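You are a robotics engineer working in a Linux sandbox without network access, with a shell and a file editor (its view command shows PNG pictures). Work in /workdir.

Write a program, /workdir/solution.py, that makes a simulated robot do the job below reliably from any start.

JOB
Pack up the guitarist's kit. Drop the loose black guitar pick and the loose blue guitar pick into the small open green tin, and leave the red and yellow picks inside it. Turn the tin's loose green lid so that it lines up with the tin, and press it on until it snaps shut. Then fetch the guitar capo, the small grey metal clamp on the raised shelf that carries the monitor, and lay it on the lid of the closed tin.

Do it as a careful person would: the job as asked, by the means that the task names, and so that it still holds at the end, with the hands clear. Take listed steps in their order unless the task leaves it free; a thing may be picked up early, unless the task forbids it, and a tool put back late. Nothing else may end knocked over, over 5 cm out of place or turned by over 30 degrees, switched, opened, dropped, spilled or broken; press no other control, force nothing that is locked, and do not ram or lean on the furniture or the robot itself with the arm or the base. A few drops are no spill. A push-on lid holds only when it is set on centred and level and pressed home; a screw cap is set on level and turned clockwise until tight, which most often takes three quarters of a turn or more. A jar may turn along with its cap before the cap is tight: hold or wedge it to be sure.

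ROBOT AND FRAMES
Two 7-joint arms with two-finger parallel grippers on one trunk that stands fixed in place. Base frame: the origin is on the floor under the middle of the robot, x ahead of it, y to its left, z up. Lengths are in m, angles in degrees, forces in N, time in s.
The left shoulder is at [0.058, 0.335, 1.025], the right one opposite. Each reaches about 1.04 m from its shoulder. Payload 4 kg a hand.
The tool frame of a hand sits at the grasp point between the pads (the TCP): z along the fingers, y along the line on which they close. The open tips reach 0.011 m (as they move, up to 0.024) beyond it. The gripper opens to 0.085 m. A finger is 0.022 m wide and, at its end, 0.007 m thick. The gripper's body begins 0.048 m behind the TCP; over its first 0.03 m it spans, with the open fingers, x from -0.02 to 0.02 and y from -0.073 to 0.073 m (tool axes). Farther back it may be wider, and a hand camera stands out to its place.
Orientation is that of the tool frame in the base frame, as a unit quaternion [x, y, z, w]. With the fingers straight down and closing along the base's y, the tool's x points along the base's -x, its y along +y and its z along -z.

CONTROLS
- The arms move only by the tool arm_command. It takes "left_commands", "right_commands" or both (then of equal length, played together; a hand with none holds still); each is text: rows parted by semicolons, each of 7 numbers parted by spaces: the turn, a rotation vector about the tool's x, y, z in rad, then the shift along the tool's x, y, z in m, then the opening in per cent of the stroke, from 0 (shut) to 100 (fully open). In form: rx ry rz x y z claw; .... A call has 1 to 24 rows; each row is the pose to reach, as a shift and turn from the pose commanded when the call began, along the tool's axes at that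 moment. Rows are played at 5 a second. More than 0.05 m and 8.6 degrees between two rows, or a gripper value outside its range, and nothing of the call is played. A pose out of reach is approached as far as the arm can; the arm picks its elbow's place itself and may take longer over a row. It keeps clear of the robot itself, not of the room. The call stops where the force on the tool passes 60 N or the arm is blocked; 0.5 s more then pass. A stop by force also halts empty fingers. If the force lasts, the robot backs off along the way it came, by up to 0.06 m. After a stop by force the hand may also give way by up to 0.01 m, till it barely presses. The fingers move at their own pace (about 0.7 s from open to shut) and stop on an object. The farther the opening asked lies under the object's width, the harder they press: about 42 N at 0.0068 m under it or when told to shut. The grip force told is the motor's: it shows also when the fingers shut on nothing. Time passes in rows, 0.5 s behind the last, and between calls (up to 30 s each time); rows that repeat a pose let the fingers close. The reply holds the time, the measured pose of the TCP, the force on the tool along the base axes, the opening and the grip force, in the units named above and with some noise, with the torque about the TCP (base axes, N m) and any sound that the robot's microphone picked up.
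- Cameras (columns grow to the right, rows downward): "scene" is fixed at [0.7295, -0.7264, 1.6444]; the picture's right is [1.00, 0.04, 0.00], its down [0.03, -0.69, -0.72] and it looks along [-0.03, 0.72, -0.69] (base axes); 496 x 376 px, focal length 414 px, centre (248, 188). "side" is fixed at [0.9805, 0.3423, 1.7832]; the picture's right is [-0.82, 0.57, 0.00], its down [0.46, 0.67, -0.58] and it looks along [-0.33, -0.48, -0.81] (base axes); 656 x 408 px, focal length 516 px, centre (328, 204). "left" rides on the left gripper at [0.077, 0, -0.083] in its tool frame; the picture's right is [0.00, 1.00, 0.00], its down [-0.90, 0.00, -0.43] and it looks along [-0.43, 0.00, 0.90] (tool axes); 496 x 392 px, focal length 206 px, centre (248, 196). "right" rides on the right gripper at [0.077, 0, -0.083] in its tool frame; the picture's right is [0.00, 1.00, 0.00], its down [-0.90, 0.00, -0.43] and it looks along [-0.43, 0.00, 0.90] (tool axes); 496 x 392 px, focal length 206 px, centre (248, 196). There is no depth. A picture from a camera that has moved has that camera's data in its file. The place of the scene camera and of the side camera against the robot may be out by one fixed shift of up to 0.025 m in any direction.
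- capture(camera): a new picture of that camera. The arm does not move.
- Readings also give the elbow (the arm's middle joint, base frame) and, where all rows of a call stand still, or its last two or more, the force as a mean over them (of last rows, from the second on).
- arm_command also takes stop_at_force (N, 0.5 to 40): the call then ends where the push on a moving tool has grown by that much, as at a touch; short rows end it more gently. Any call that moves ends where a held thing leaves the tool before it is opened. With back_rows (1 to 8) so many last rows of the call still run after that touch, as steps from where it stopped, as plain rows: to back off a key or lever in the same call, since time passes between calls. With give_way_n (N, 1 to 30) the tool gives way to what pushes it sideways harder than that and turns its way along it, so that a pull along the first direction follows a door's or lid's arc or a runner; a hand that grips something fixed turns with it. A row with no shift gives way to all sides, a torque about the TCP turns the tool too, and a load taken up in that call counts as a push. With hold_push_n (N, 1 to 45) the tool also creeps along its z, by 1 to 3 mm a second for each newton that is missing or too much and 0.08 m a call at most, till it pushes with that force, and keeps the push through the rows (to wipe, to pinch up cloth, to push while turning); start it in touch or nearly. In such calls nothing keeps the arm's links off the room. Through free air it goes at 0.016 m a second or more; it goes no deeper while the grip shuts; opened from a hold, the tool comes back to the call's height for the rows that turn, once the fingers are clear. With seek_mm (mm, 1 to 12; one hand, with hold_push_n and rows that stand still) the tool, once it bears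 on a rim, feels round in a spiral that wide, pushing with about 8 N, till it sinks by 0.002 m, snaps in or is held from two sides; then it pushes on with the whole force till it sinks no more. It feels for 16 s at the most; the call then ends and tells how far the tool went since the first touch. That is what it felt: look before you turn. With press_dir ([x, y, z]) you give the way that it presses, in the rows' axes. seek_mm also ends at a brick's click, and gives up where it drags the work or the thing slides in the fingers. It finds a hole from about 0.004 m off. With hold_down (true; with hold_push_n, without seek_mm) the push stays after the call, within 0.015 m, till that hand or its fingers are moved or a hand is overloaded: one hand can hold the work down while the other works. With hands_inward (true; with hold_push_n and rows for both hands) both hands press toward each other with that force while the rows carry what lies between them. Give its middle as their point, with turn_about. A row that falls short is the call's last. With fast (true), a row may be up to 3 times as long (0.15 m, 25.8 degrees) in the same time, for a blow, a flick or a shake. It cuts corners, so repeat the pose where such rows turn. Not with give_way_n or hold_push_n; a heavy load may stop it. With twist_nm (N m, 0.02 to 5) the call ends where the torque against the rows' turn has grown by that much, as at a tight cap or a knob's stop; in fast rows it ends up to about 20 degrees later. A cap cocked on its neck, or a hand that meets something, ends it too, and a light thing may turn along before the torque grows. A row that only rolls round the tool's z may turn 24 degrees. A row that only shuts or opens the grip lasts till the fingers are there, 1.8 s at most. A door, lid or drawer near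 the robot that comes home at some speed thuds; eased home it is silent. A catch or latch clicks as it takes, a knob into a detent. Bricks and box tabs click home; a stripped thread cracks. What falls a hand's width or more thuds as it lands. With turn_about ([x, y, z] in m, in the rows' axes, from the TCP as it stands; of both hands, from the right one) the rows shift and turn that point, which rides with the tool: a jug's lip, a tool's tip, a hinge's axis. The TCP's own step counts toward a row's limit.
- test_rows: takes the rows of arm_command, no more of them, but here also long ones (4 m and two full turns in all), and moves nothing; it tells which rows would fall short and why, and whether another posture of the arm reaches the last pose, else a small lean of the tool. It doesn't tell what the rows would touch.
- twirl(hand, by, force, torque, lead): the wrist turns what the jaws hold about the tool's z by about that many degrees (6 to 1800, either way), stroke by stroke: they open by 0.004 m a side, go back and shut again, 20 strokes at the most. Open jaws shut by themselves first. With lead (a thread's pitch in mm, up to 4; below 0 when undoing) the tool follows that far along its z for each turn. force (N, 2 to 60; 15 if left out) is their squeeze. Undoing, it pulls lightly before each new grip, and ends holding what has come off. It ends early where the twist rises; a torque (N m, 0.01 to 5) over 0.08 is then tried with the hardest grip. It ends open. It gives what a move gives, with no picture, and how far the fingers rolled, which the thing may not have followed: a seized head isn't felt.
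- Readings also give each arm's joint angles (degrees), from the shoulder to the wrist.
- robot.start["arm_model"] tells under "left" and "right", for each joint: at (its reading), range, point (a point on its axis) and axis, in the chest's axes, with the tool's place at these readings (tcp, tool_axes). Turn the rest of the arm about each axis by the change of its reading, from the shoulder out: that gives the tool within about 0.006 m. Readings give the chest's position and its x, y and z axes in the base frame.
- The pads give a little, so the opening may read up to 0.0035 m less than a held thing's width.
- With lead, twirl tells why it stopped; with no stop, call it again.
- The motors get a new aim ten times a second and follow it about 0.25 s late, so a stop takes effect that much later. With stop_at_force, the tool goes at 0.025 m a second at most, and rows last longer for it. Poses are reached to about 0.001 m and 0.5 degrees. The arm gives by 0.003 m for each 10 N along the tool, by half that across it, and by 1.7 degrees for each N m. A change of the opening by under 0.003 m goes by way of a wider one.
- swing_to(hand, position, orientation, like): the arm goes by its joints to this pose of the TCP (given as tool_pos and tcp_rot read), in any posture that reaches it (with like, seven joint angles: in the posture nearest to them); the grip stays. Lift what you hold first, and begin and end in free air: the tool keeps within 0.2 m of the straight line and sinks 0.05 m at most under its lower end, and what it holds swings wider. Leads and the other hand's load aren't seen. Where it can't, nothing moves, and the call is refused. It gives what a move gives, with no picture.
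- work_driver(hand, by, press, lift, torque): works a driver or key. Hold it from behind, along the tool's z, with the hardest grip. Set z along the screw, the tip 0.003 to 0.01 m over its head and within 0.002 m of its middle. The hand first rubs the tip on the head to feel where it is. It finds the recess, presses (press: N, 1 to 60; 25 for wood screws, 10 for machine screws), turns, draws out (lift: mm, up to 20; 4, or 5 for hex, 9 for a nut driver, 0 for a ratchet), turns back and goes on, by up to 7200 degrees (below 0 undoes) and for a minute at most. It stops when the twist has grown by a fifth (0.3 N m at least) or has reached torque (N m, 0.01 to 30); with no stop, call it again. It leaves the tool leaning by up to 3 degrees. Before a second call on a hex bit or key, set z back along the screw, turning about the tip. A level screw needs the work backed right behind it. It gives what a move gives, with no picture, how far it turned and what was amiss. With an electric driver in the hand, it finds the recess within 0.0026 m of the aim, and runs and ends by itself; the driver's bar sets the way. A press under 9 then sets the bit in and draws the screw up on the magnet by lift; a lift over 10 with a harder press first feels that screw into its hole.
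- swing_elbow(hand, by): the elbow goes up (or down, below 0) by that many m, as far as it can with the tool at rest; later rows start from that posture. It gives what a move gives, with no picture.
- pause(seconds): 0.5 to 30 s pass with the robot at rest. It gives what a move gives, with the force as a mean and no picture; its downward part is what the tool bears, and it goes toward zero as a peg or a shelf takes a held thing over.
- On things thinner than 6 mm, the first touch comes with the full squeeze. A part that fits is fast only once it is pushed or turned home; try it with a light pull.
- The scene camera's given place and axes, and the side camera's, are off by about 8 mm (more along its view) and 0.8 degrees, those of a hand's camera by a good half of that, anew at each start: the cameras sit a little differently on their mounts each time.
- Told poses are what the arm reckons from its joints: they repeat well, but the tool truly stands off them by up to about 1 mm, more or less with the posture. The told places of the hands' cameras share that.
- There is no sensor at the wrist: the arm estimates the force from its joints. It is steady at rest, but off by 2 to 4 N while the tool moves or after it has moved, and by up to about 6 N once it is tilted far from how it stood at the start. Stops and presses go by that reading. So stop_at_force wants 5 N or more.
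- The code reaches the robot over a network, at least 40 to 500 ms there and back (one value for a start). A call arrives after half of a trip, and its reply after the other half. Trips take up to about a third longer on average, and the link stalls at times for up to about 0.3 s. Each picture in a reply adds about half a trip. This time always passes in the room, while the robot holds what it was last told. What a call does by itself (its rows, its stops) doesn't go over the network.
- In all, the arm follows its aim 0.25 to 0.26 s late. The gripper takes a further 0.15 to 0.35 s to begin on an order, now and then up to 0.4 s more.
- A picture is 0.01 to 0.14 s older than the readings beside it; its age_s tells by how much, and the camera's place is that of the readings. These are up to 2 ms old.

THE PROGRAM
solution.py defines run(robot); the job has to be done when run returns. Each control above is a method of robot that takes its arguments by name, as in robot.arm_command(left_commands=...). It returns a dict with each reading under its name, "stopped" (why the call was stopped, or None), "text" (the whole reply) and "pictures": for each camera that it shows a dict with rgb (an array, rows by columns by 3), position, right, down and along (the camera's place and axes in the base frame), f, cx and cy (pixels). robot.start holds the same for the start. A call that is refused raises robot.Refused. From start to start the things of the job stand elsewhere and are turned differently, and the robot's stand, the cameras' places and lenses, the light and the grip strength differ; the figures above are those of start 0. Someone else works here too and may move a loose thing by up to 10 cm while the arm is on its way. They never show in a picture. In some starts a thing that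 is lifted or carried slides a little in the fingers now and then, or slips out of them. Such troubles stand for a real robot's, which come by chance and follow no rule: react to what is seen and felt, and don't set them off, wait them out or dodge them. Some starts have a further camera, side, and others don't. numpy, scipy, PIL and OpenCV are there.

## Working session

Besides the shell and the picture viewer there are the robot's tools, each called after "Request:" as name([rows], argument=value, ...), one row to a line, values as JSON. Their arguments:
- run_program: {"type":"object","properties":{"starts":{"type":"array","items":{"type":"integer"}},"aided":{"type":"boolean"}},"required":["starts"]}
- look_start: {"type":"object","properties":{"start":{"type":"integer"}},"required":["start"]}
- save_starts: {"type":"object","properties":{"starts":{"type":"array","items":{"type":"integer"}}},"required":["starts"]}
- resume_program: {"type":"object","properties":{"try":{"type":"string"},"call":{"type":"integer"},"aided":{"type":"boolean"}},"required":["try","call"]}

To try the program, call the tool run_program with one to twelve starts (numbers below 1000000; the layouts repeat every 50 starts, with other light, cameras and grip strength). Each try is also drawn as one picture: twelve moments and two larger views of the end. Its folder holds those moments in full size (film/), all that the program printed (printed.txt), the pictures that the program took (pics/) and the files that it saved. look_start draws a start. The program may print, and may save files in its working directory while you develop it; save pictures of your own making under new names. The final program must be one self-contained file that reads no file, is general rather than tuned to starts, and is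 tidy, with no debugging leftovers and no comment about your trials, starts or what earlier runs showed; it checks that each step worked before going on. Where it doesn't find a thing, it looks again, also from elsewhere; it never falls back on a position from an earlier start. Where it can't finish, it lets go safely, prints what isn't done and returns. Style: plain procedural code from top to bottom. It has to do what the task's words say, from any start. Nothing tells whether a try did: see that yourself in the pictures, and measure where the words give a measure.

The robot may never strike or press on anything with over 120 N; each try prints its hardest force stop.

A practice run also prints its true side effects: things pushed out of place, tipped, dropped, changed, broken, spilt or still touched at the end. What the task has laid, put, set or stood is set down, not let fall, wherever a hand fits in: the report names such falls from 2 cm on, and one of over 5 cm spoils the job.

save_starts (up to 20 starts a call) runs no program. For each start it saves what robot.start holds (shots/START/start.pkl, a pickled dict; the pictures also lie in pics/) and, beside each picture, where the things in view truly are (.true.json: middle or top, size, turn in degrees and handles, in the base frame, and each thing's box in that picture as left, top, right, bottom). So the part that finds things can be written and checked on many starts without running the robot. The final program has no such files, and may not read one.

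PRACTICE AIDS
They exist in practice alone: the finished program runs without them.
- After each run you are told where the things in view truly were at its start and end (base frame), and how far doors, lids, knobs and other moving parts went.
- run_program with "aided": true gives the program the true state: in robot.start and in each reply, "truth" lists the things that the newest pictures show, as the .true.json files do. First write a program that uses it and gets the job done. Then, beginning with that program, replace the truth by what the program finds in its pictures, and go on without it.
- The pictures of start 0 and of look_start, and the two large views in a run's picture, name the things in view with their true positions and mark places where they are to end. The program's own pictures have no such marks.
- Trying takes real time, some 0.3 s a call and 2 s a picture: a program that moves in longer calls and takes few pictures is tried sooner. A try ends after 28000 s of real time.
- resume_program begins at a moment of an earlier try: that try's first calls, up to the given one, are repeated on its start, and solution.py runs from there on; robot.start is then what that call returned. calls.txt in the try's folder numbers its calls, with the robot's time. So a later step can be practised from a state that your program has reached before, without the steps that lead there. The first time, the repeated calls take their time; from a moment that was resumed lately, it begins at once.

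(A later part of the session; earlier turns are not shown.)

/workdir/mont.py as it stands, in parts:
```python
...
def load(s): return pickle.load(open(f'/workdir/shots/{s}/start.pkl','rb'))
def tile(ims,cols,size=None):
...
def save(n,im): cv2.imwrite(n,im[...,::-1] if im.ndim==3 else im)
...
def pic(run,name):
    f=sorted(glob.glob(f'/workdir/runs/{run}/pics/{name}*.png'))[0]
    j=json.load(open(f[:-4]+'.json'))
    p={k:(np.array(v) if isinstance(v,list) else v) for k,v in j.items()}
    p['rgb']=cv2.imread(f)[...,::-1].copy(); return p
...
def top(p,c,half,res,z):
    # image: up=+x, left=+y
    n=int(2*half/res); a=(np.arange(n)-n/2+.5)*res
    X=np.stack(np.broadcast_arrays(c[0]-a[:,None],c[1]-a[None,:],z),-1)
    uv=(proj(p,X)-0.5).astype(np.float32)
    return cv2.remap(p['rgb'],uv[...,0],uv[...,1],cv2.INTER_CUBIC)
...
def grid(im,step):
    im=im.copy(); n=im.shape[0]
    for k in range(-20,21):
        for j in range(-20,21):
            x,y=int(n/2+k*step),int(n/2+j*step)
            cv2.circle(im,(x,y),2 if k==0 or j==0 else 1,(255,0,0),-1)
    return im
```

View /workdir/v/a.png

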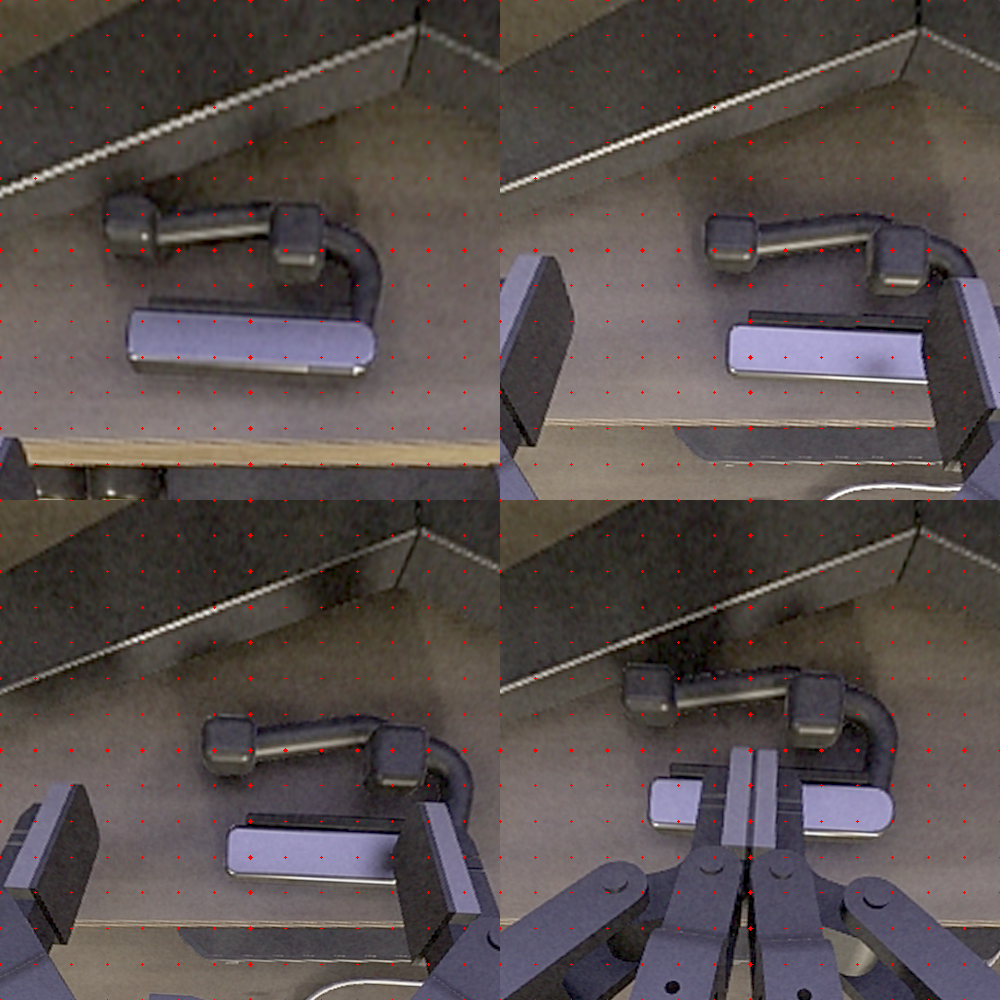

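View /workdir/v/b.png

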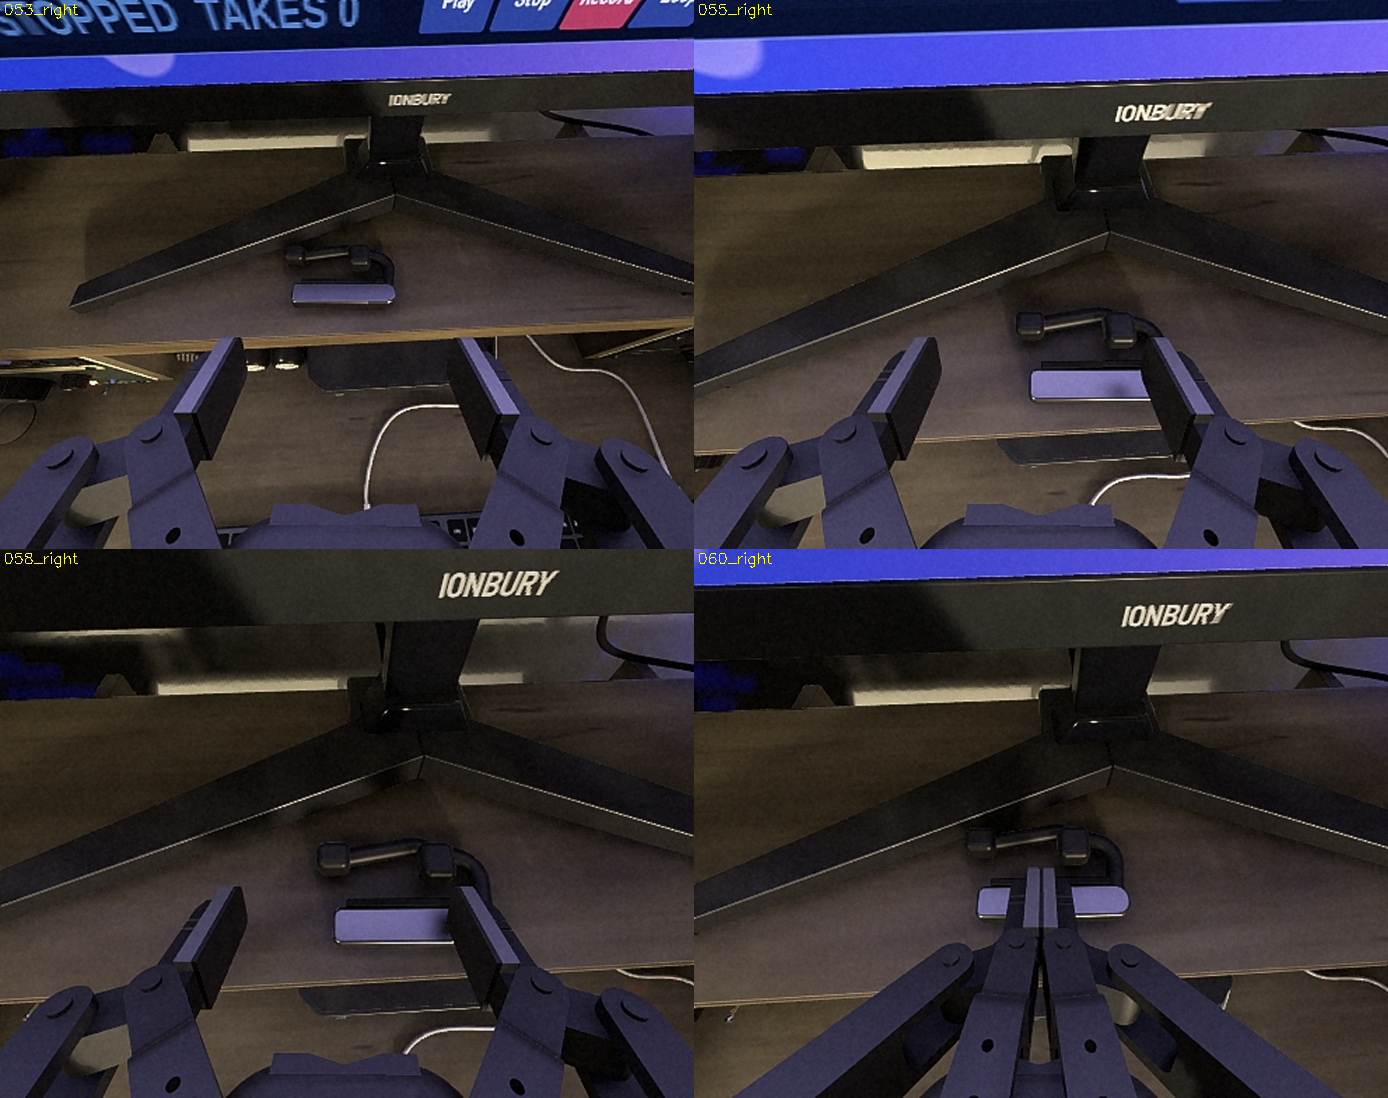

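```bash
cd /workdir; cat > truth.py <<'E'
import json,glob,numpy as np
def layout(s):
    best=None
    for f in sorted(glob.glob(f'/workdir/shots/{s}/pics/*.true.json')):
        t=json.load(open(f))['things']
        if best is None or len(t)>len(best): best=t
    g=lambda n:[x for x in best if x['name']==n]
    picks=[p for p in g('guitar pick') if p['centre'][2]<0.823]
    return dict(tin=g('pick tin')[0],lid=g('tin lid')[0],capo=(g('guitar capo') or [None])[0],picks=picks,all=best)
E
python3 - <<'E'
from truth import *
L=np.array([0.058,0.335]);R=np.array([0.058,-0.335])
for s in range(40):
    l=layout(s); t=l['tin']; c=np.array(t['centre'][:2])
    print(s,'tin',c,int(t['yaw']),'dL %.2f dR %.2f'%(np.linalg.norm(c-L),np.linalg.norm(c-R)),'lid',l['lid']['centre'][:2],'|',' | '.join('%s %d %s d%.2f'%(p['centre'][:2],p['yaw'],[int(v*1000) for v in p['size'][:2]],min(np.linalg.norm(p['centre'][:2]-L),np.linalg.norm(p['centre'][:2]-R))) for p in l['picks']))
E
```

```text
0 tin [0.542 0.092] 4 dL 0.54 dR 0.65 lid [0.63, 0.2] | [0.654, 0.042] -76 [22, 26] d0.66 | [0.542, 0.0] -122 [22, 26] d0.59
1 tin [0.559 0.043] 155 dL 0.58 dR 0.63 lid [0.63, 0.2] | [0.621, -0.009] -82 [22, 26] d0.65 | [0.757, 0.148] 14 [22, 26] d0.72
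2 tin [0.82  0.108] -32 dL 0.80 dR 0.88 lid [0.63, 0.2] | [0.536, -0.061] 127 [22, 26] d0.55 | [0.746, -0.056] -87 [22, 26] d0.74
3 tin [ 0.737 -0.06 ] 130 dL 0.79 dR 0.73 lid [0.63, 0.15] | [0.754, 0.016] -174 [22, 26] d0.77 | [0.657, 0.281] 22 [22, 26] d0.60
4 tin [0.766 0.043] 180 dL 0.77 dR 0.80 lid [0.63, 0.25] | [0.593, -0.007] 127 [22, 26] d0.63 | [0.581, 0.055] -40 [22, 26] d0.59
5 tin [ 0.79  -0.012] -30 dL 0.81 dR 0.80 lid [0.63, 0.2] | [0.523, -0.075] -90 [22, 26] d0.53 | [0.785, 0.122] 137 [22, 26] d0.76
6 tin [0.684 0.073] -24 dL 0.68 dR 0.75 lid [0.63, 0.2] | [0.646, -0.012] -169 [22, 26] d0.67 | [0.756, 0.315] -25 [22, 26] d0.70
7 tin [0.663 0.051] 29 dL 0.67 dR 0.72 lid [0.63, 0.25] | [0.763, 0.049] -61 [22, 26] d0.76 | [0.514, 0.121] -16 [22, 26] d0.50
8 tin [0.698 0.   ] 103 dL 0.72 dR 0.72 lid [0.63, 0.15] | [0.548, -0.042] 72 [22, 26] d0.57 | [0.6, -0.051] -59 [22, 26] d0.61
9 tin [0.551 0.043] 19 dL 0.57 dR 0.62 lid [0.63, 0.15] | [0.638, -0.051] -27 [22, 26] d0.65 | [0.621, 0.06] 97 [22, 26] d0.63
10 tin [0.557 0.021] 97 dL 0.59 dR 0.61 lid [0.63, 0.2] | [0.813, -0.067] 39 [22, 26] d0.80 | [0.774, -0.011] -168 [22, 26] d0.79
11 tin [0.709 0.066] -5 dL 0.70 dR 0.76 lid [0.63, 0.2] | [0.813, -0.052] 179 [22, 26] d0.81 | [0.609, 0.137] 23 [22, 26] d0.59
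12 tin [0.808 0.072] -103 dL 0.79 dR 0.85 lid [0.63, 0.2] | [0.629, 0.037] -67 [22, 26] d0.64 | [0.798, -0.064] 59 [22, 26] d0.79
13 tin [0.825 0.004] 95 dL 0.84 dR 0.84 lid [0.63, 0.15] | [0.731, -0.128] -126 [22, 26] d0.70 | [0.83, 0.061] 98 [22, 26] d0.82
14 tin [0.597 0.014] 23 dL 0.63 dR 0.64 lid [0.63, 0.2] | [0.512, -0.032] 21 [22, 26] d0.55 | [0.693, 0.04] -131 [22, 26] d0.70
15 tin [ 0.629 -0.061] 2 dL 0.69 dR 0.63 lid [0.63, 0.15] | [0.527, -0.073] 178 [22, 26] d0.54 | [0.716, -0.129] -118 [22, 26] d0.69
16 tin [0.532 0.055] 51 dL 0.55 dR 0.61 lid [0.63, 0.2] | [0.775, 0.161] 131 [22, 26] d0.74 | [0.726, 0.378] 156 [22, 26] d0.67
17 tin [ 0.753 -0.007] 15 dL 0.77 dR 0.77 lid [0.63, 0.15] | [0.675, 0.014] 49 [22, 26] d0.70 | [0.552, -0.002] -177 [22, 26] d0.60
18 tin [0.734 0.073] 38 dL 0.72 dR 0.79 lid [0.63, 0.2] | [0.526, 0.046] -107 [22, 26] d0.55 | [0.685, 0.304] -17 [22, 26] d0.63
19 tin [0.574 0.046] 3 dL 0.59 dR 0.64 lid [0.63, 0.15] | [0.543, -0.126] 87 [22, 26] d0.53 | [0.685, 0.013] -73 [22, 26] d0.70
20 tin [0.749 0.109] 19 dL 0.73 dR 0.82 lid [0.63, 0.15] | [0.693, -0.114] -68 [22, 26] d0.67 | [0.701, 0.288] 111 [22, 26] d0.64
21 tin [0.734 0.078] -112 dL 0.72 dR 0.79 lid [0.63, 0.2] | [0.813, -0.043] -146 [22, 26] d0.81 | [0.888, 0.33] 3 [22, 26] d0.83
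22 tin [ 0.671 -0.014] -31 dL 0.71 dR 0.69 lid [0.63, 0.2] | [0.532, 0.124] 70 [22, 26] d0.52 | [0.592, 0.11] -160 [22, 26] d0.58
23 tin [0.782 0.187] 34 dL 0.74 dR 0.89 lid [0.63, 0.2] | [0.679, -0.071] -94 [22, 26] d0.67 | [0.761, -0.056] -88 [22, 26] d0.76
24 tin [ 0.697 -0.025] 173 dL 0.73 dR 0.71 lid [0.63, 0.15] | [0.836, -0.015] -77 [22, 26] d0.84 | [0.788, 0.178] -103 [22, 26] d0.75
25 tin [0.554 0.026] 108 dL 0.58 dR 0.61 lid [0.63, 0.2] | [0.78, -0.031] -59 [22, 26] d0.78 | [0.692, 0.017] -102 [22, 26] d0.71
26 tin [0.695 0.016] -73 dL 0.71 dR 0.73 lid [0.63, 0.15] | [0.509, -0.077] -157 [22, 26] d0.52 | [0.874, 0.02] 147 [22, 26] d0.87
27 tin [0.634 0.3  ] -125 dL 0.58 dR 0.86 lid [0.63, 0.2] | [0.808, -0.057] -62 [22, 26] d0.80 | [0.54, 0.082] 88 [22, 26] d0.54
28 tin [ 0.687 -0.022] -73 dL 0.72 dR 0.70 lid [0.63, 0.2] | [0.539, 0.006] -2 [22, 26] d0.58 | [0.575, -0.093] -16 [22, 26] d0.57
29 tin [0.602 0.082] 87 dL 0.60 dR 0.69 lid [0.63, 0.2] | [0.516, 0.038] -156 [22, 26] d0.55 | [0.831, 0.098] 140 [22, 26] d0.81
30 tin [0.608 0.032] 16 dL 0.63 dR 0.66 lid [0.63, 0.2] | [0.744, -0.029] 117 [22, 26] d0.75 | [0.747, 0.155] 62 [22, 26] d0.71
31 tin [ 0.539 -0.011] -179 dL 0.59 dR 0.58 lid [0.63, 0.25] | [0.722, -0.02] -71 [22, 26] d0.73 | [0.728, 0.134] 114 [22, 26] d0.70
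32 tin [0.784 0.123] 22 dL 0.76 dR 0.86 lid [0.63, 0.25] | [0.792, 0.025] -164 [22, 26] d0.80 | [0.551, 0.373] -163 [22, 26] d0.49
33 tin [ 0.61 -0.03] -113 dL 0.66 dR 0.63 lid [0.63, 0.2] | [0.716, 0.09] -95 [22, 26] d0.70 | [0.814, -0.036] 73 [22, 26] d0.81
34 tin [0.768 0.001] -170 dL 0.78 dR 0.79 lid [0.63, 0.2] | [0.771, 0.065] -106 [22, 26] d0.76 | [0.813, 0.296] 80 [22, 26] d0.76
35 tin [ 0.539 -0.049] -67 dL 0.62 dR 0.56 lid [0.63, 0.2] | [0.695, 0.057] 4 [22, 26] d0.70 | [0.845, 0.132] 106 [22, 26] d0.81
36 tin [0.771 0.192] 101 dL 0.73 dR 0.89 lid [0.63, 0.25] | [0.617, 0.154] -124 [22, 26] d0.59 | [0.646, 0.321] -31 [22, 26] d0.59
37 tin [0.673 0.106] -13 dL 0.66 dR 0.76 lid [0.63, 0.2] | [0.617, -0.018] -63 [22, 26] d0.64 | [0.649, -0.048] 160 [22, 26] d0.66
38 tin [ 0.809 -0.03 ] -176 dL 0.84 dR 0.81 lid [0.63, 0.2] | [0.646, -0.024] 84 [22, 26] d0.67 | [0.869, 0.281] 162 [22, 26] d0.81
39 tin [0.569 0.003] -33 dL 0.61 dR 0.61 lid [0.63, 0.2] | [0.67, 0.067] -158 [22, 26] d0.67 | [0.873, 0.112] 80 [22, 26] d0.84
```

```bash
cd /workdir; cat e6.py; python3 - <<'E'
from mont import *
s=load(0)
for h in ('left','right'):
    m=s['arm_model'][h]
    print(h, m.keys() if isinstance(m,dict) else type(m))
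    for j in m['joints']: print(j)
    print(m['tcp'],m['tool_axes'])
E
```

```text
QUIET={'go','touch','shut','lift'}
def run(robot):
    init(robot)
    rng=np.random.default_rng(int(robot.start['left_tool_pos'][0]*1e4))
    P=[np.array(t['centre']) for t in things('guitar pick') if t['centre'][2]<0.823]
    for k,c in enumerate(P):
        h=min(SH,key=lambda h:np.linalg.norm(c-SH[h])); o='left' if h=='right' else 'right'
        up(o,0.05); go(o,[0.35,0.45 if o=='left' else -0.45,1.15])
        go(h,c+[0,0,0.12],bearing(h,c),10,0.031); cap(h)
        T=[(t,o,g) for t in (7,12) for o in (-0.001,-0.0025,-0.004) for g in (0.0242,0.0232)]
        for i in rng.permutation(len(T)):
            tilt,off,ask=T[i]
            t=near(c); c=np.array(t['centre']); b=bearing(h,c)
            az=(t['yaw']-b+90)%180-90+b
            p=np.array([c[0],c[1],DESK])-corner(az,tilt,0.031)+off*ev(az)
            go(h,p+[0,0,0.008],az,tilt,0.031)
            go(h,p+[0,0,-0.006],step=0.003,stop_at_force=5,tag='touch')
            z0=pose(h)[0][2]; e=(pose(h)[0]-p)@ev(az)
            r=up(h,-0.0005,gap=ask,hold=2,tag='shut')
            a=near(c); z=pose(h)[0][2]
            r2=up(h,0.012,step=0.006,tag='lift'); b=near(c)
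            ok=b['centre'][2]>0.826
            print('RES',k,h[0],'tilt',tilt,'off',off,'%.4f'%e,'ask',ask,'az %.0f'%az,'OK' if ok else 'FAIL',r[h+'_finger_gap'],r[h+'_finger_force'],r2[h+'_finger_force'],'z0 %.1f dz %.1f'%((z0-p[2])*1000,(z-z0)*1000),t,a,b)
            if ok: go(h,p+[0,0,0.002]); go(h,gap=0.036)
        up(h,0.1)
left dict_keys(['at', 'range', 'point', 'axis', 'slides', 'tcp', 'tool_axes'])Traceback (most recent call last):
  File "<stdin>", line 6, in <module>
KeyError: 'joints'
```

```bash
cd /workdir; python3 - <<'E'
from mont import *
ims=[]
for s in (0,5,11,17,23,30):
    for h in ('left','right'):
        p=load(s)['pictures'][h]
        im=p['rgb'][225:345,105:391]
        ims.append(cv2.resize(im,None,fx=2.6,fy=2.6,interpolation=cv2.INTER_CUBIC))
save('v/a.png',tile(ims,2))
s=load(0); print(s['arm_model']['left']['range'],s['arm_model']['right']['range']); print({k:v for k,v in s['pictures']['left'].items() if k!='rgb'})
print([round(load(i)['pictures'][h]['f'],1) for i in range(12) for h in ('left','right')])
E
```

```text
[[-175.0, 175.0], [-126.0, 126.0], [-175.0, 175.0], [2.0, 145.0], [-175.0, 175.0], [-117.0, 117.0], [-175.0, 175.0]] [[-175.0, 175.0], [-126.0, 126.0], [-175.0, 175.0], [2.0, 145.0], [-175.0, 175.0], [-117.0, 117.0], [-175.0, 175.0]]
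{'position': array([0.3276, 0.2189, 1.2371]), 'right': array([-8.e-04,  1.e+00, -4.e-04]), 'down': array([9.018e-01, 9.000e-04, 4.321e-01]), 'along': array([ 0.4321,  0.    , -0.9018]), 'f': 205.6, 'cx': 248.0, 'cy': 196.0, 'age_s': 0.125}
[205.6, 205.6, 205.6, 205.6, 205.6, 205.6, 205.6, 205.6, 205.6, 205.6, 205.6, 205.6, 205.6, 205.6, 205.6, 205.6, 205.6, 205.6, 205.6, 205.6, 205.6, 205.6, 205.6, 205.6]
```

View /workdir/v/a.png

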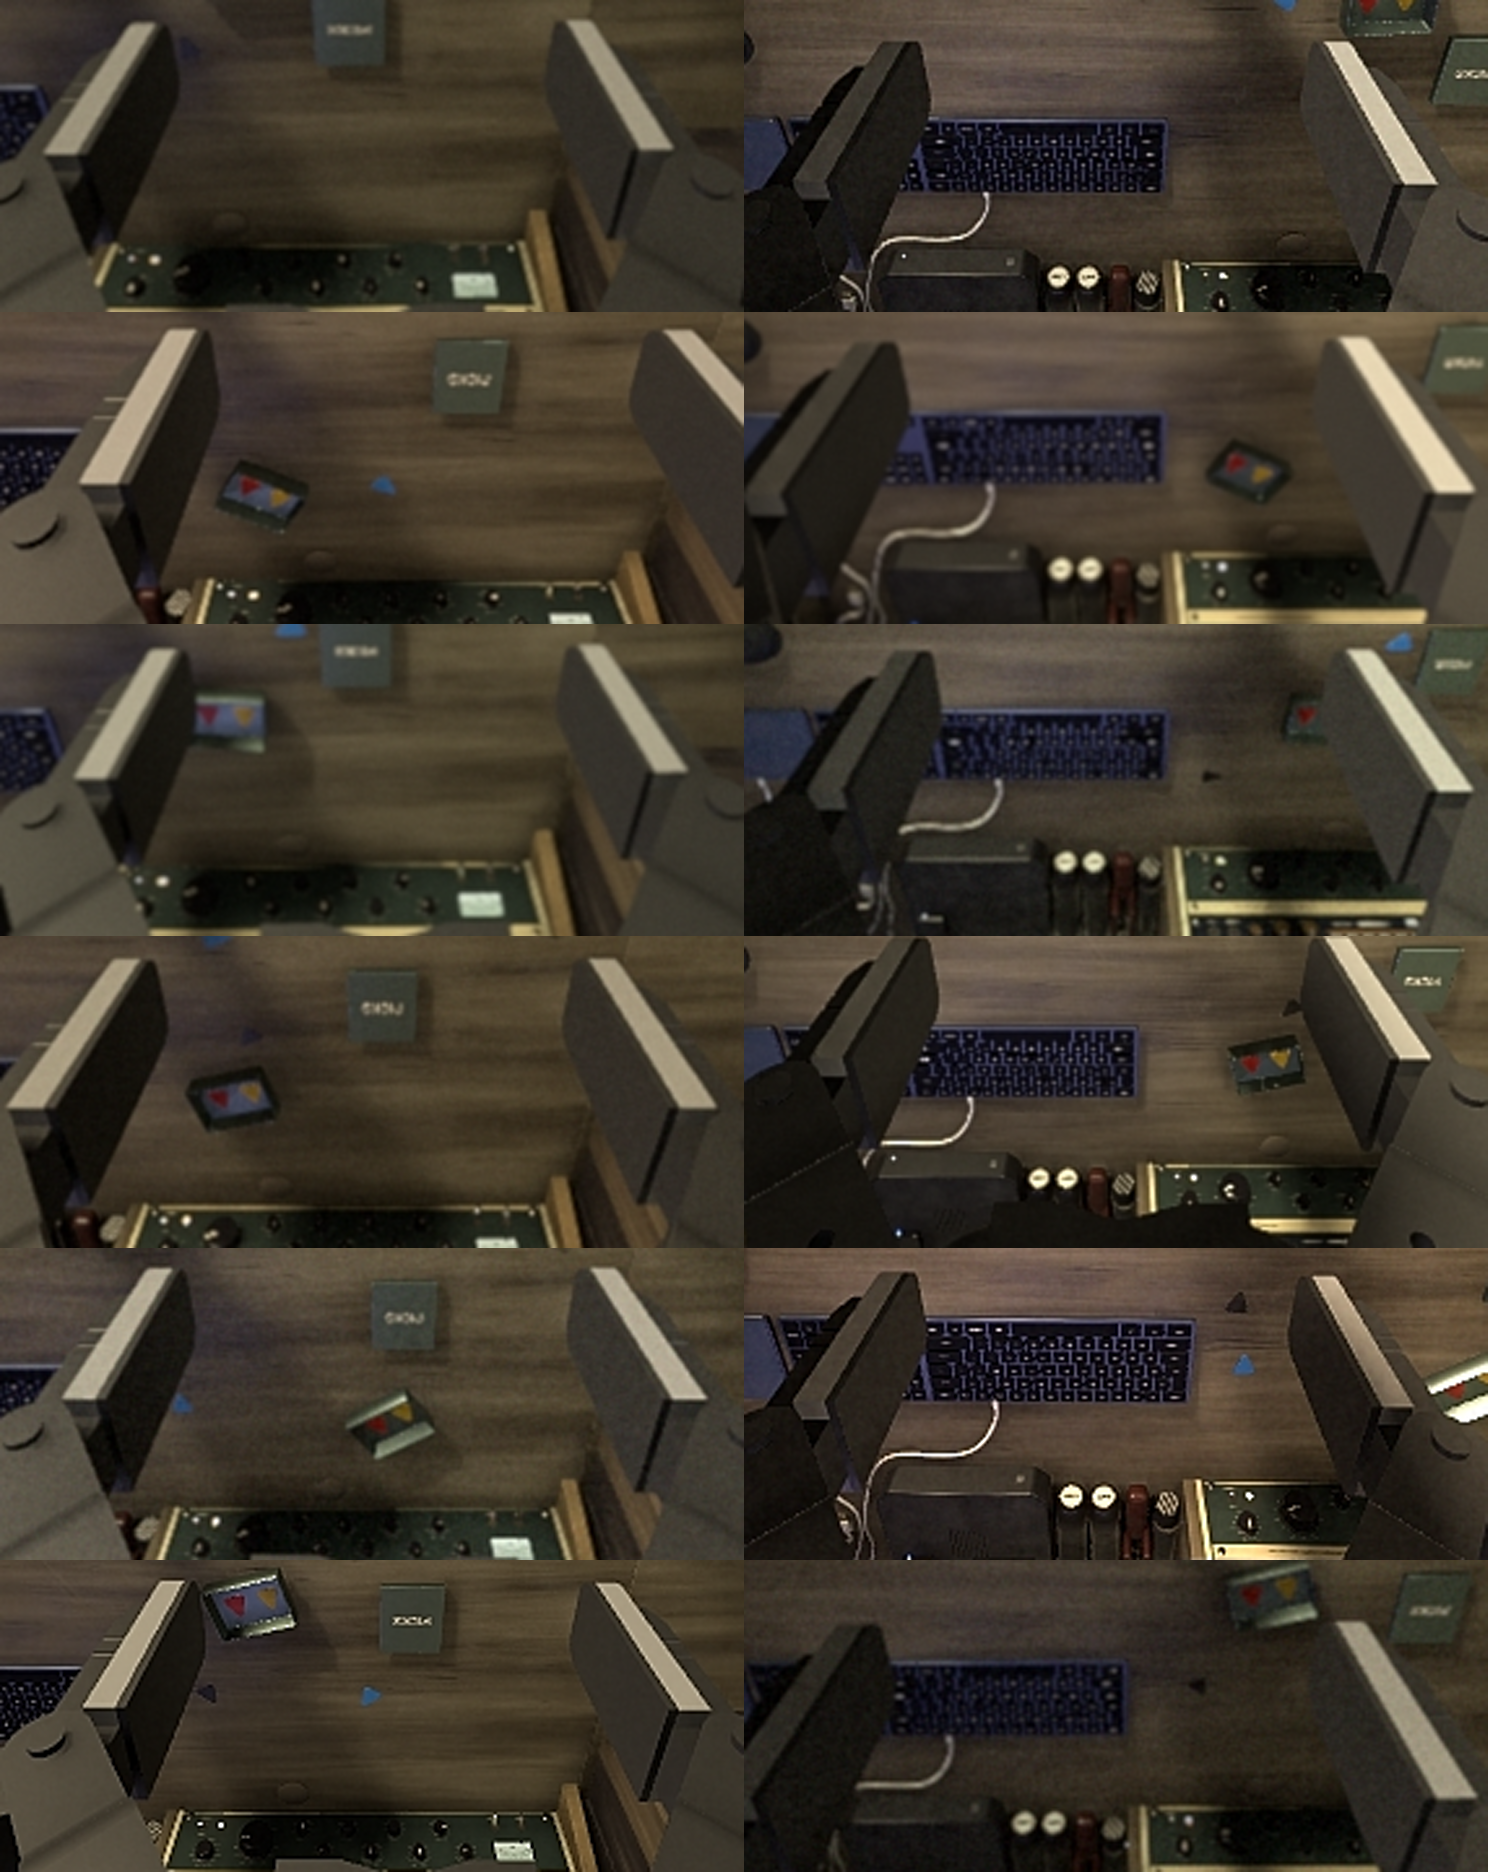

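```bash
cd /workdir; ls runs; for r in runs/*; do echo $r $(ls $r/pics/*.png | wc -l); done; ls runs/010_start19/pics 2>/dev/null; ls runs/010_start19
```

```text
003_start0
004_start0
005_start0
006_start0
007_start0
008_start0
009_start0
010_start19
010_start36
011_start0
runs/003_start0 18
runs/004_start0 12
runs/005_start0 34
runs/006_start0 34
runs/007_start0 5
runs/008_start0 5
runs/009_start0 5
runs/010_start19 6
runs/010_start36 6
runs/011_start0 24
000_left.json
000_left.png
000_right.json
000_right.png
000_scene.json
000_scene.png
000_side.json
000_side.png
009_right.json
009_right.png
098_left.json
098_left.png
calls.txt
film
film.png
pics
printed.txt
solution.py
```

```bash
cd /workdir; python3 - <<'E'
from mont import *
import glob,os
ims=[]
for run in ('003_start0','005_start0','006_start0','010_start36','010_start19'):
  for f in sorted(glob.glob(f'runs/{run}/pics/*_[lr]*.png')):
    p=pic(run,os.path.basename(f)[:-4])
    if p['position'][2]>1.05: continue
    r=p['rgb'].astype(int); m=(r[...,2]>r[...,0]+50)&(r[...,1]>r[...,0]+25)
    n,l,st,c=cv2.connectedComponentsWithStats(m.astype(np.uint8))
    if n<2: continue
    i=1+st[1:,4].argmax()
    if st[i,4]<400: continue
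    d=p['along']+p['right']*(c[i,0]+.5-p['cx'])/p['f']+p['down']*(c[i,1]+.5-p['cy'])/p['f']
    X=p['position']+d*(0.8212-p['position'][2])/d[2]
    im=grid(top(p,X,0.02,0.0001,0.8212),50); cv2.putText(im,run[:3]+os.path.basename(f)[:5]+' %d'%st[i,4],(3,14),0,0.5,(255,255,0),1); ims.append((st[i,4],im))
ims.sort(key=lambda a:-a[0]); print(len(ims))
save('v/a.png',tile([i[1] for i in ims[:8]],4))
E
```

```text
55
```

View /workdir/v/a.png

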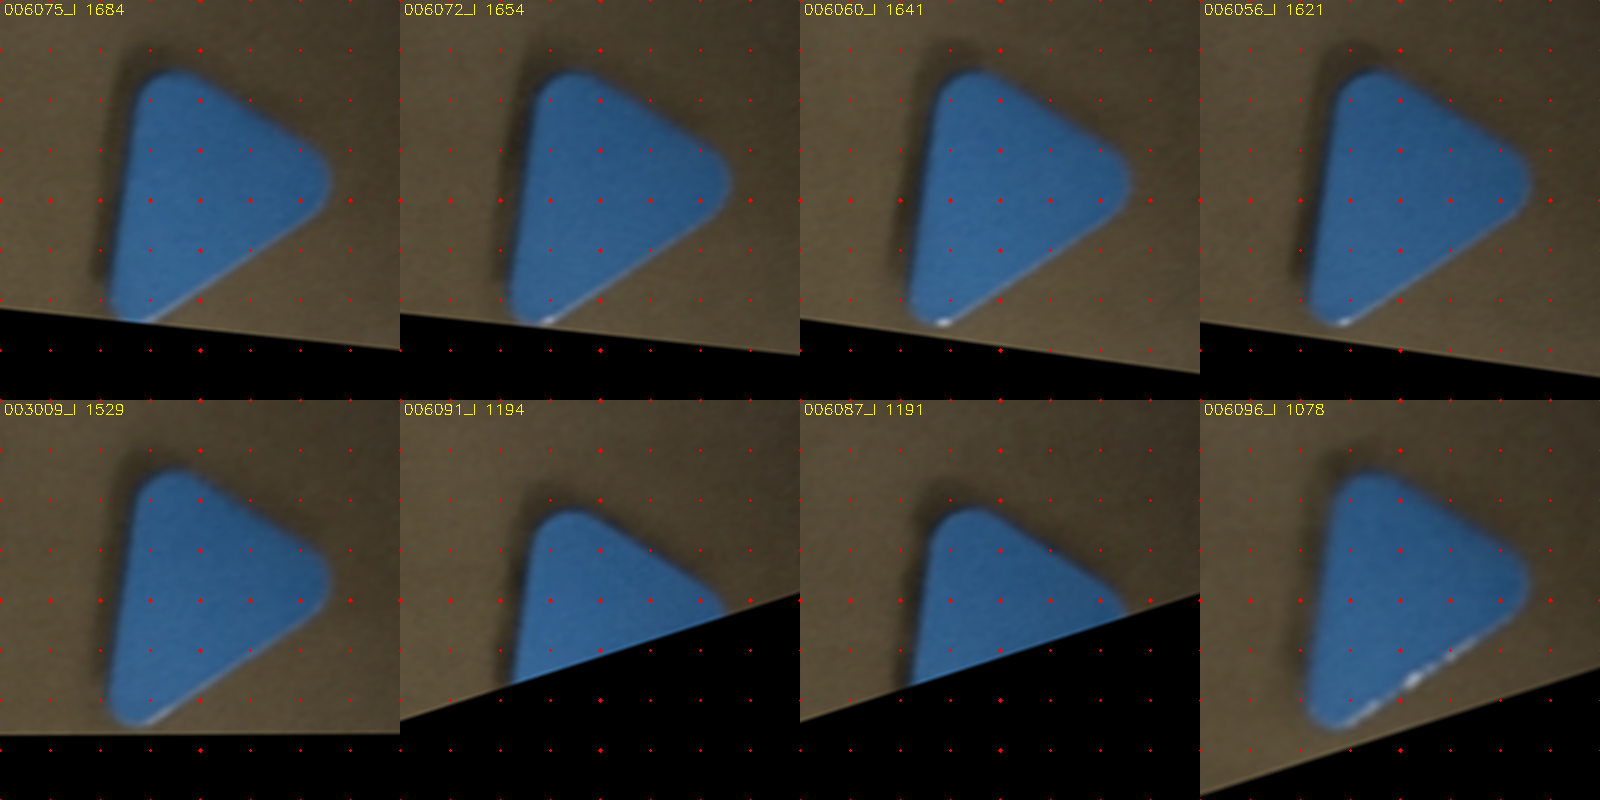

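```bash
cd /workdir; cat > lib2.py <<'E'
import numpy as np, cv2
from scipy.spatial.transform import Rotation
DESK=0.82
SHOULDER={'left':np.array([0.058,0.335,1.025]),'right':np.array([0.058,-0.335,1.025])}
OTHER={'left':'right','right':'left'}
UP=np.array([0,0,1.0])
state={}
def unit(az): return np.array([np.cos(np.radians(az)),np.sin(np.radians(az)),0])
def wrap(a,period=360): return (a+period/2)%period-period/2
def bearing(hand,pos): return np.degrees(np.arctan2(pos[1]-SHOULDER[hand][1],pos[0]-SHOULDER[hand][0]))
def frame(az,lean):
    z=unit(az)*np.sin(np.radians(lean))-UP*np.cos(np.radians(lean)); y=unit(az-90)
    return np.column_stack([np.cross(y,z),y,z])
def stretch(hand,pos,az,lean): return np.linalg.norm(pos-0.31*frame(az,lean)[:,2]-SHOULDER[hand])
def tip_length(gap): return 0.0243-0.0572+np.sqrt(0.0572**2-(gap/2-0.005)**2)
def toe(az,lean,gap):
    axes=frame(az,lean)
    return axes[:,2]*tip_length(gap)-axes[:,0]*0.011*np.sign(lean)
def read(hand,what): return np.array(state['reply'][hand+'_'+what])
def tool_pose(hand): return read(hand,'tool_pos'),Rotation.from_quat(read(hand,'tcp_rot')).as_matrix()
def take_measured_pose(hand):
    pos,axes=tool_pose(hand); az=np.degrees(np.arctan2(axes[0,1],-axes[1,1])); az=bearing(hand,pos)+wrap(az-bearing(hand,pos))
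    state[hand].update(pos=pos,axes=axes,az=az,lean=np.degrees(np.arctan2(axes[:,2]@unit(az),-axes[2,2])))
def begin(robot):
    state.update(robot=robot,reply=robot.start,truth=robot.start.get('truth'))
    for hand in SHOULDER:
        state[hand]={'gap':float(read(hand,'finger_gap'))}; take_measured_pose(hand)
def rows_text(arm,way,gap):
    rows=[[*Rotation.from_matrix(arm['axes'].T@frame(az,lean)).as_rotvec(),*(arm['axes'].T@(pos-arm['pos'])),min(100,gap/0.000851)] for pos,az,lean in way]
    return ';'.join(' '.join(f'{v:.5f}' for v in row) for row in rows)
def move(hand,pos=None,az=None,lean=None,gap=None,step=0.04,hold=0,**options):
    arm=state[hand]
    pos=arm['pos'] if pos is None else np.array(pos,float)
    az=arm['az'] if az is None else az; lean=arm['lean'] if lean is None else lean
    az=bearing(hand,pos)+wrap(az-bearing(hand,pos))
    arm['gap']=arm['gap'] if gap is None else gap
    count=int(max(1,np.ceil(np.linalg.norm(pos-arm['pos'])/step-1e-6),np.ceil(np.hypot(az-arm['az'],lean-arm['lean'])/7.5)))
    way=[(arm['pos']+(pos-arm['pos'])*s,arm['az']+(az-arm['az'])*s,arm['lean']+(lean-arm['lean'])*s) for s in np.minimum(np.arange(1,count+hold+1)/count,1)]
    for first in range(0,len(way),24):
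        part=way[first:first+24]
        reply=state['reply']=state['robot'].arm_command(**{hand+'_commands':rows_text(arm,part,arm['gap'])},**options)
        state['truth']=reply.get('truth')
        if reply['stopped'] or 'hold_push_n' in options:
            take_measured_pose(hand); break
        arm.update(pos=part[-1][0],az=part[-1][1],lean=part[-1][2],axes=frame(*part[-1][1:]))
    return reply
def rise(hand,dz,**options): return move(hand,state[hand]['pos']+dz*UP,**options)
def park(hand):
    side=1 if hand=='left' else -1
    move(hand,[0.38,0.47*side,1.12],0,10)
def gripper_points(gap):
    tip=tip_length(gap); pts=[]
    for back,outs,half in ((0,(0,0.008),0.011),(0.008,(0,0.008),0.011),(0.017,(0,0.015),0.0135),(0.028,(0,0.018),0.0135),(0.039,(0,0.014,0.028),0.02),(0.052,(0,0.016,0.033),0.02)):
        pts+=[(x,s*(gap/2+o),tip-back) for x in (-half,0,half) for o in outs for s in (-1,1)]
    pts+=[(x,y,z) for x,z in ((-0.02,-0.048),(0.02,-0.048),(-0.04,-0.08),(0.04,-0.08)) for y in np.linspace(-0.07,0.07,7)]
    return np.array(pts)
def clearance(pos,az,lean,gap,boxes):
    pts=pos+gripper_points(gap)@frame(az,lean).T; best=1.0
    for centre,yaw,half,top in boxes:
        d=pts-centre
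        out=np.column_stack([abs(d@unit(yaw))-half[0],abs(d@unit(yaw+90))-half[1],pts[:,2]-top])
        best=min(best,np.where(out.max(1)>0,np.linalg.norm(np.maximum(out,0),axis=1),out.max(1)).min())
    return best
E
cat > aid.py <<'E'
import pickle
np.set_printoptions(precision=4,suppress=True,linewidth=200)
def things(name): return [t for t in state['truth'] if t['name']==name]
def near(c): return min(things('guitar pick'),key=lambda t:np.linalg.norm(np.array(t['centre'][:2])-c[:2]))
def brief(t): return '%s %d %d'%(t['centre'],t['yaw'],t['tilt'])
def tell(*names):
    for n in names:
        for t in things(n): print('   TRUE',n,brief(t),t['foot_top_z'])
LOG=[]
def cap(c,tag=''):
    r=state['robot'].capture(camera=c); state['truth']=r.get('truth'); p=r['pictures'][c]
    if c in SHOULDER:
        LOG.append(dict(pic=p,hand=c,tag=tag,gap=float(read(c,'finger_gap')),pose=tool_pose(c),truth=state['truth']))
    return p
def dump(): pickle.dump(LOG,open('log.pkl','wb'))
def true_boxes(skip=None):
    out=[]
    for n in ('pick tin','tin lid','guitar pick'):
        for t in things(n):
            c=np.array(t['centre'])
            if skip is not None and np.linalg.norm(c[:2]-skip[:2])<0.005: continue
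            out.append((c,t['yaw'],np.array(t['size'][:2])/2,t['foot_top_z'][1]))
    return out
E
cat > e8.py <<'E'
def run(robot):
    begin(robot)
    rng=np.random.default_rng(int(robot.start['left_tool_pos'][0]*1e4))
    P=[np.array(t['centre']) for t in things('guitar pick') if t['centre'][2]<0.823]
    res=[]
    for k,c in enumerate(P):
        h=min(SHOULDER,key=lambda h:np.linalg.norm(c-SHOULDER[h])); park(OTHER[h])
        b=bearing(h,c)
        move(h,c-0.08*unit(b)+0.16*UP,b,25,0.06); cap(h,'far')
        move(h,c-0.02*unit(b)+0.07*UP,b,30,0.05); cap(h,'mid')
        for trial in range(9):
            t=near(c); c=np.array([*t['centre'][:2],DESK]); b=bearing(h,c)
            if t['tilt']>3 or t['centre'][2]>0.823 or c[0]<0.51: break
            v=t['yaw']-90
            for tries in range(200):
                side=rng.choice([-1,0,1]); lean=rng.choice([8,14,20,26,33]); off=rng.choice([0,-0.001,-0.002,-0.003])*(1 if lean<18 else 0.5)
                mid=c if side==0 else c-0.00615*unit(v)-side*0.00115*unit(v+90)
                W=0.0254 if side==0 else 0.021
                az=b+wrap(v+side*66.3+90-b,180); g=W+0.007
                p=mid-toe(az,lean,g)+off*unit(az)
                if stretch(h,p+0.03*UP,az,lean)<0.715 and clearance(p,az,lean,g+0.004,true_boxes(c))>0.003: break
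            else: break
            under=rng.choice([0.0012,0.0018,0.0024]); pre=rng.choice([0.0,0.0007,0.0015])
            move(h,p+0.028*UP,az,lean,0.045)
            if trial<4: cap(h,'hover')
            if np.linalg.norm(np.array(near(c)['centre'][:2])-c[:2])>0.002: print('moved'); continue
            move(h,p+0.006*UP,gap=g,step=0.012)
            move(h,p-0.006*UP,step=0.003,stop_at_force=5)
            q,R=tool_pose(h); F0=read(h,'force')
            rise(h,-pre,gap=W-under,hold=2)
            q1,R1=tool_pose(h); a=near(c); g1=float(read(h,'finger_gap')); f1=float(read(h,'finger_force')); F1=read(h,'force')
            rise(h,0.012,step=0.006); bb=near(c); ok=bb['centre'][2]>0.826
            row=dict(k=k,h=h[0],side=int(side),lean=int(lean),off=off*1e3,under=under*1e3,pre=pre*1e3,rel=round(az-b),ok=int(ok),g1=round((g1-W)*1e3,1),f1=f1,g2=round((float(read(h,'finger_gap'))-W)*1e3,1),f2=float(read(h,'finger_force')),
                 dz0=round((q[2]-p[2])*1e3,1),dz1=round((q1[2]-q[2])*1e3,1),ef=round((q1-p)@unit(az)*1e3,1),es=round((q1-p)@unit(az+90)*1e3,1),roll=round(np.degrees(R1[2,1]),2),dF=round(F1[2]-read(h,'force')[2],1),moved=round(np.linalg.norm(np.array(bb['centre'][:2])-c[:2])*1e3),dyaw=round(wrap(bb['yaw']-t['yaw'])),tilt=bb['tilt'])
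            print('RES',{k:(float(v) if isinstance(v,np.floating) else v) for k,v in row.items()})
            if ok:
                if trial<3: cap(h,'held')
                move(h,p+0.002*UP); move(h,gap=g)
            move(h,p+0.028*UP)
        rise(h,0.1)
    dump()
E
cat lib2.py aid.py e8.py > solution.py
```

```text
(no output)
```

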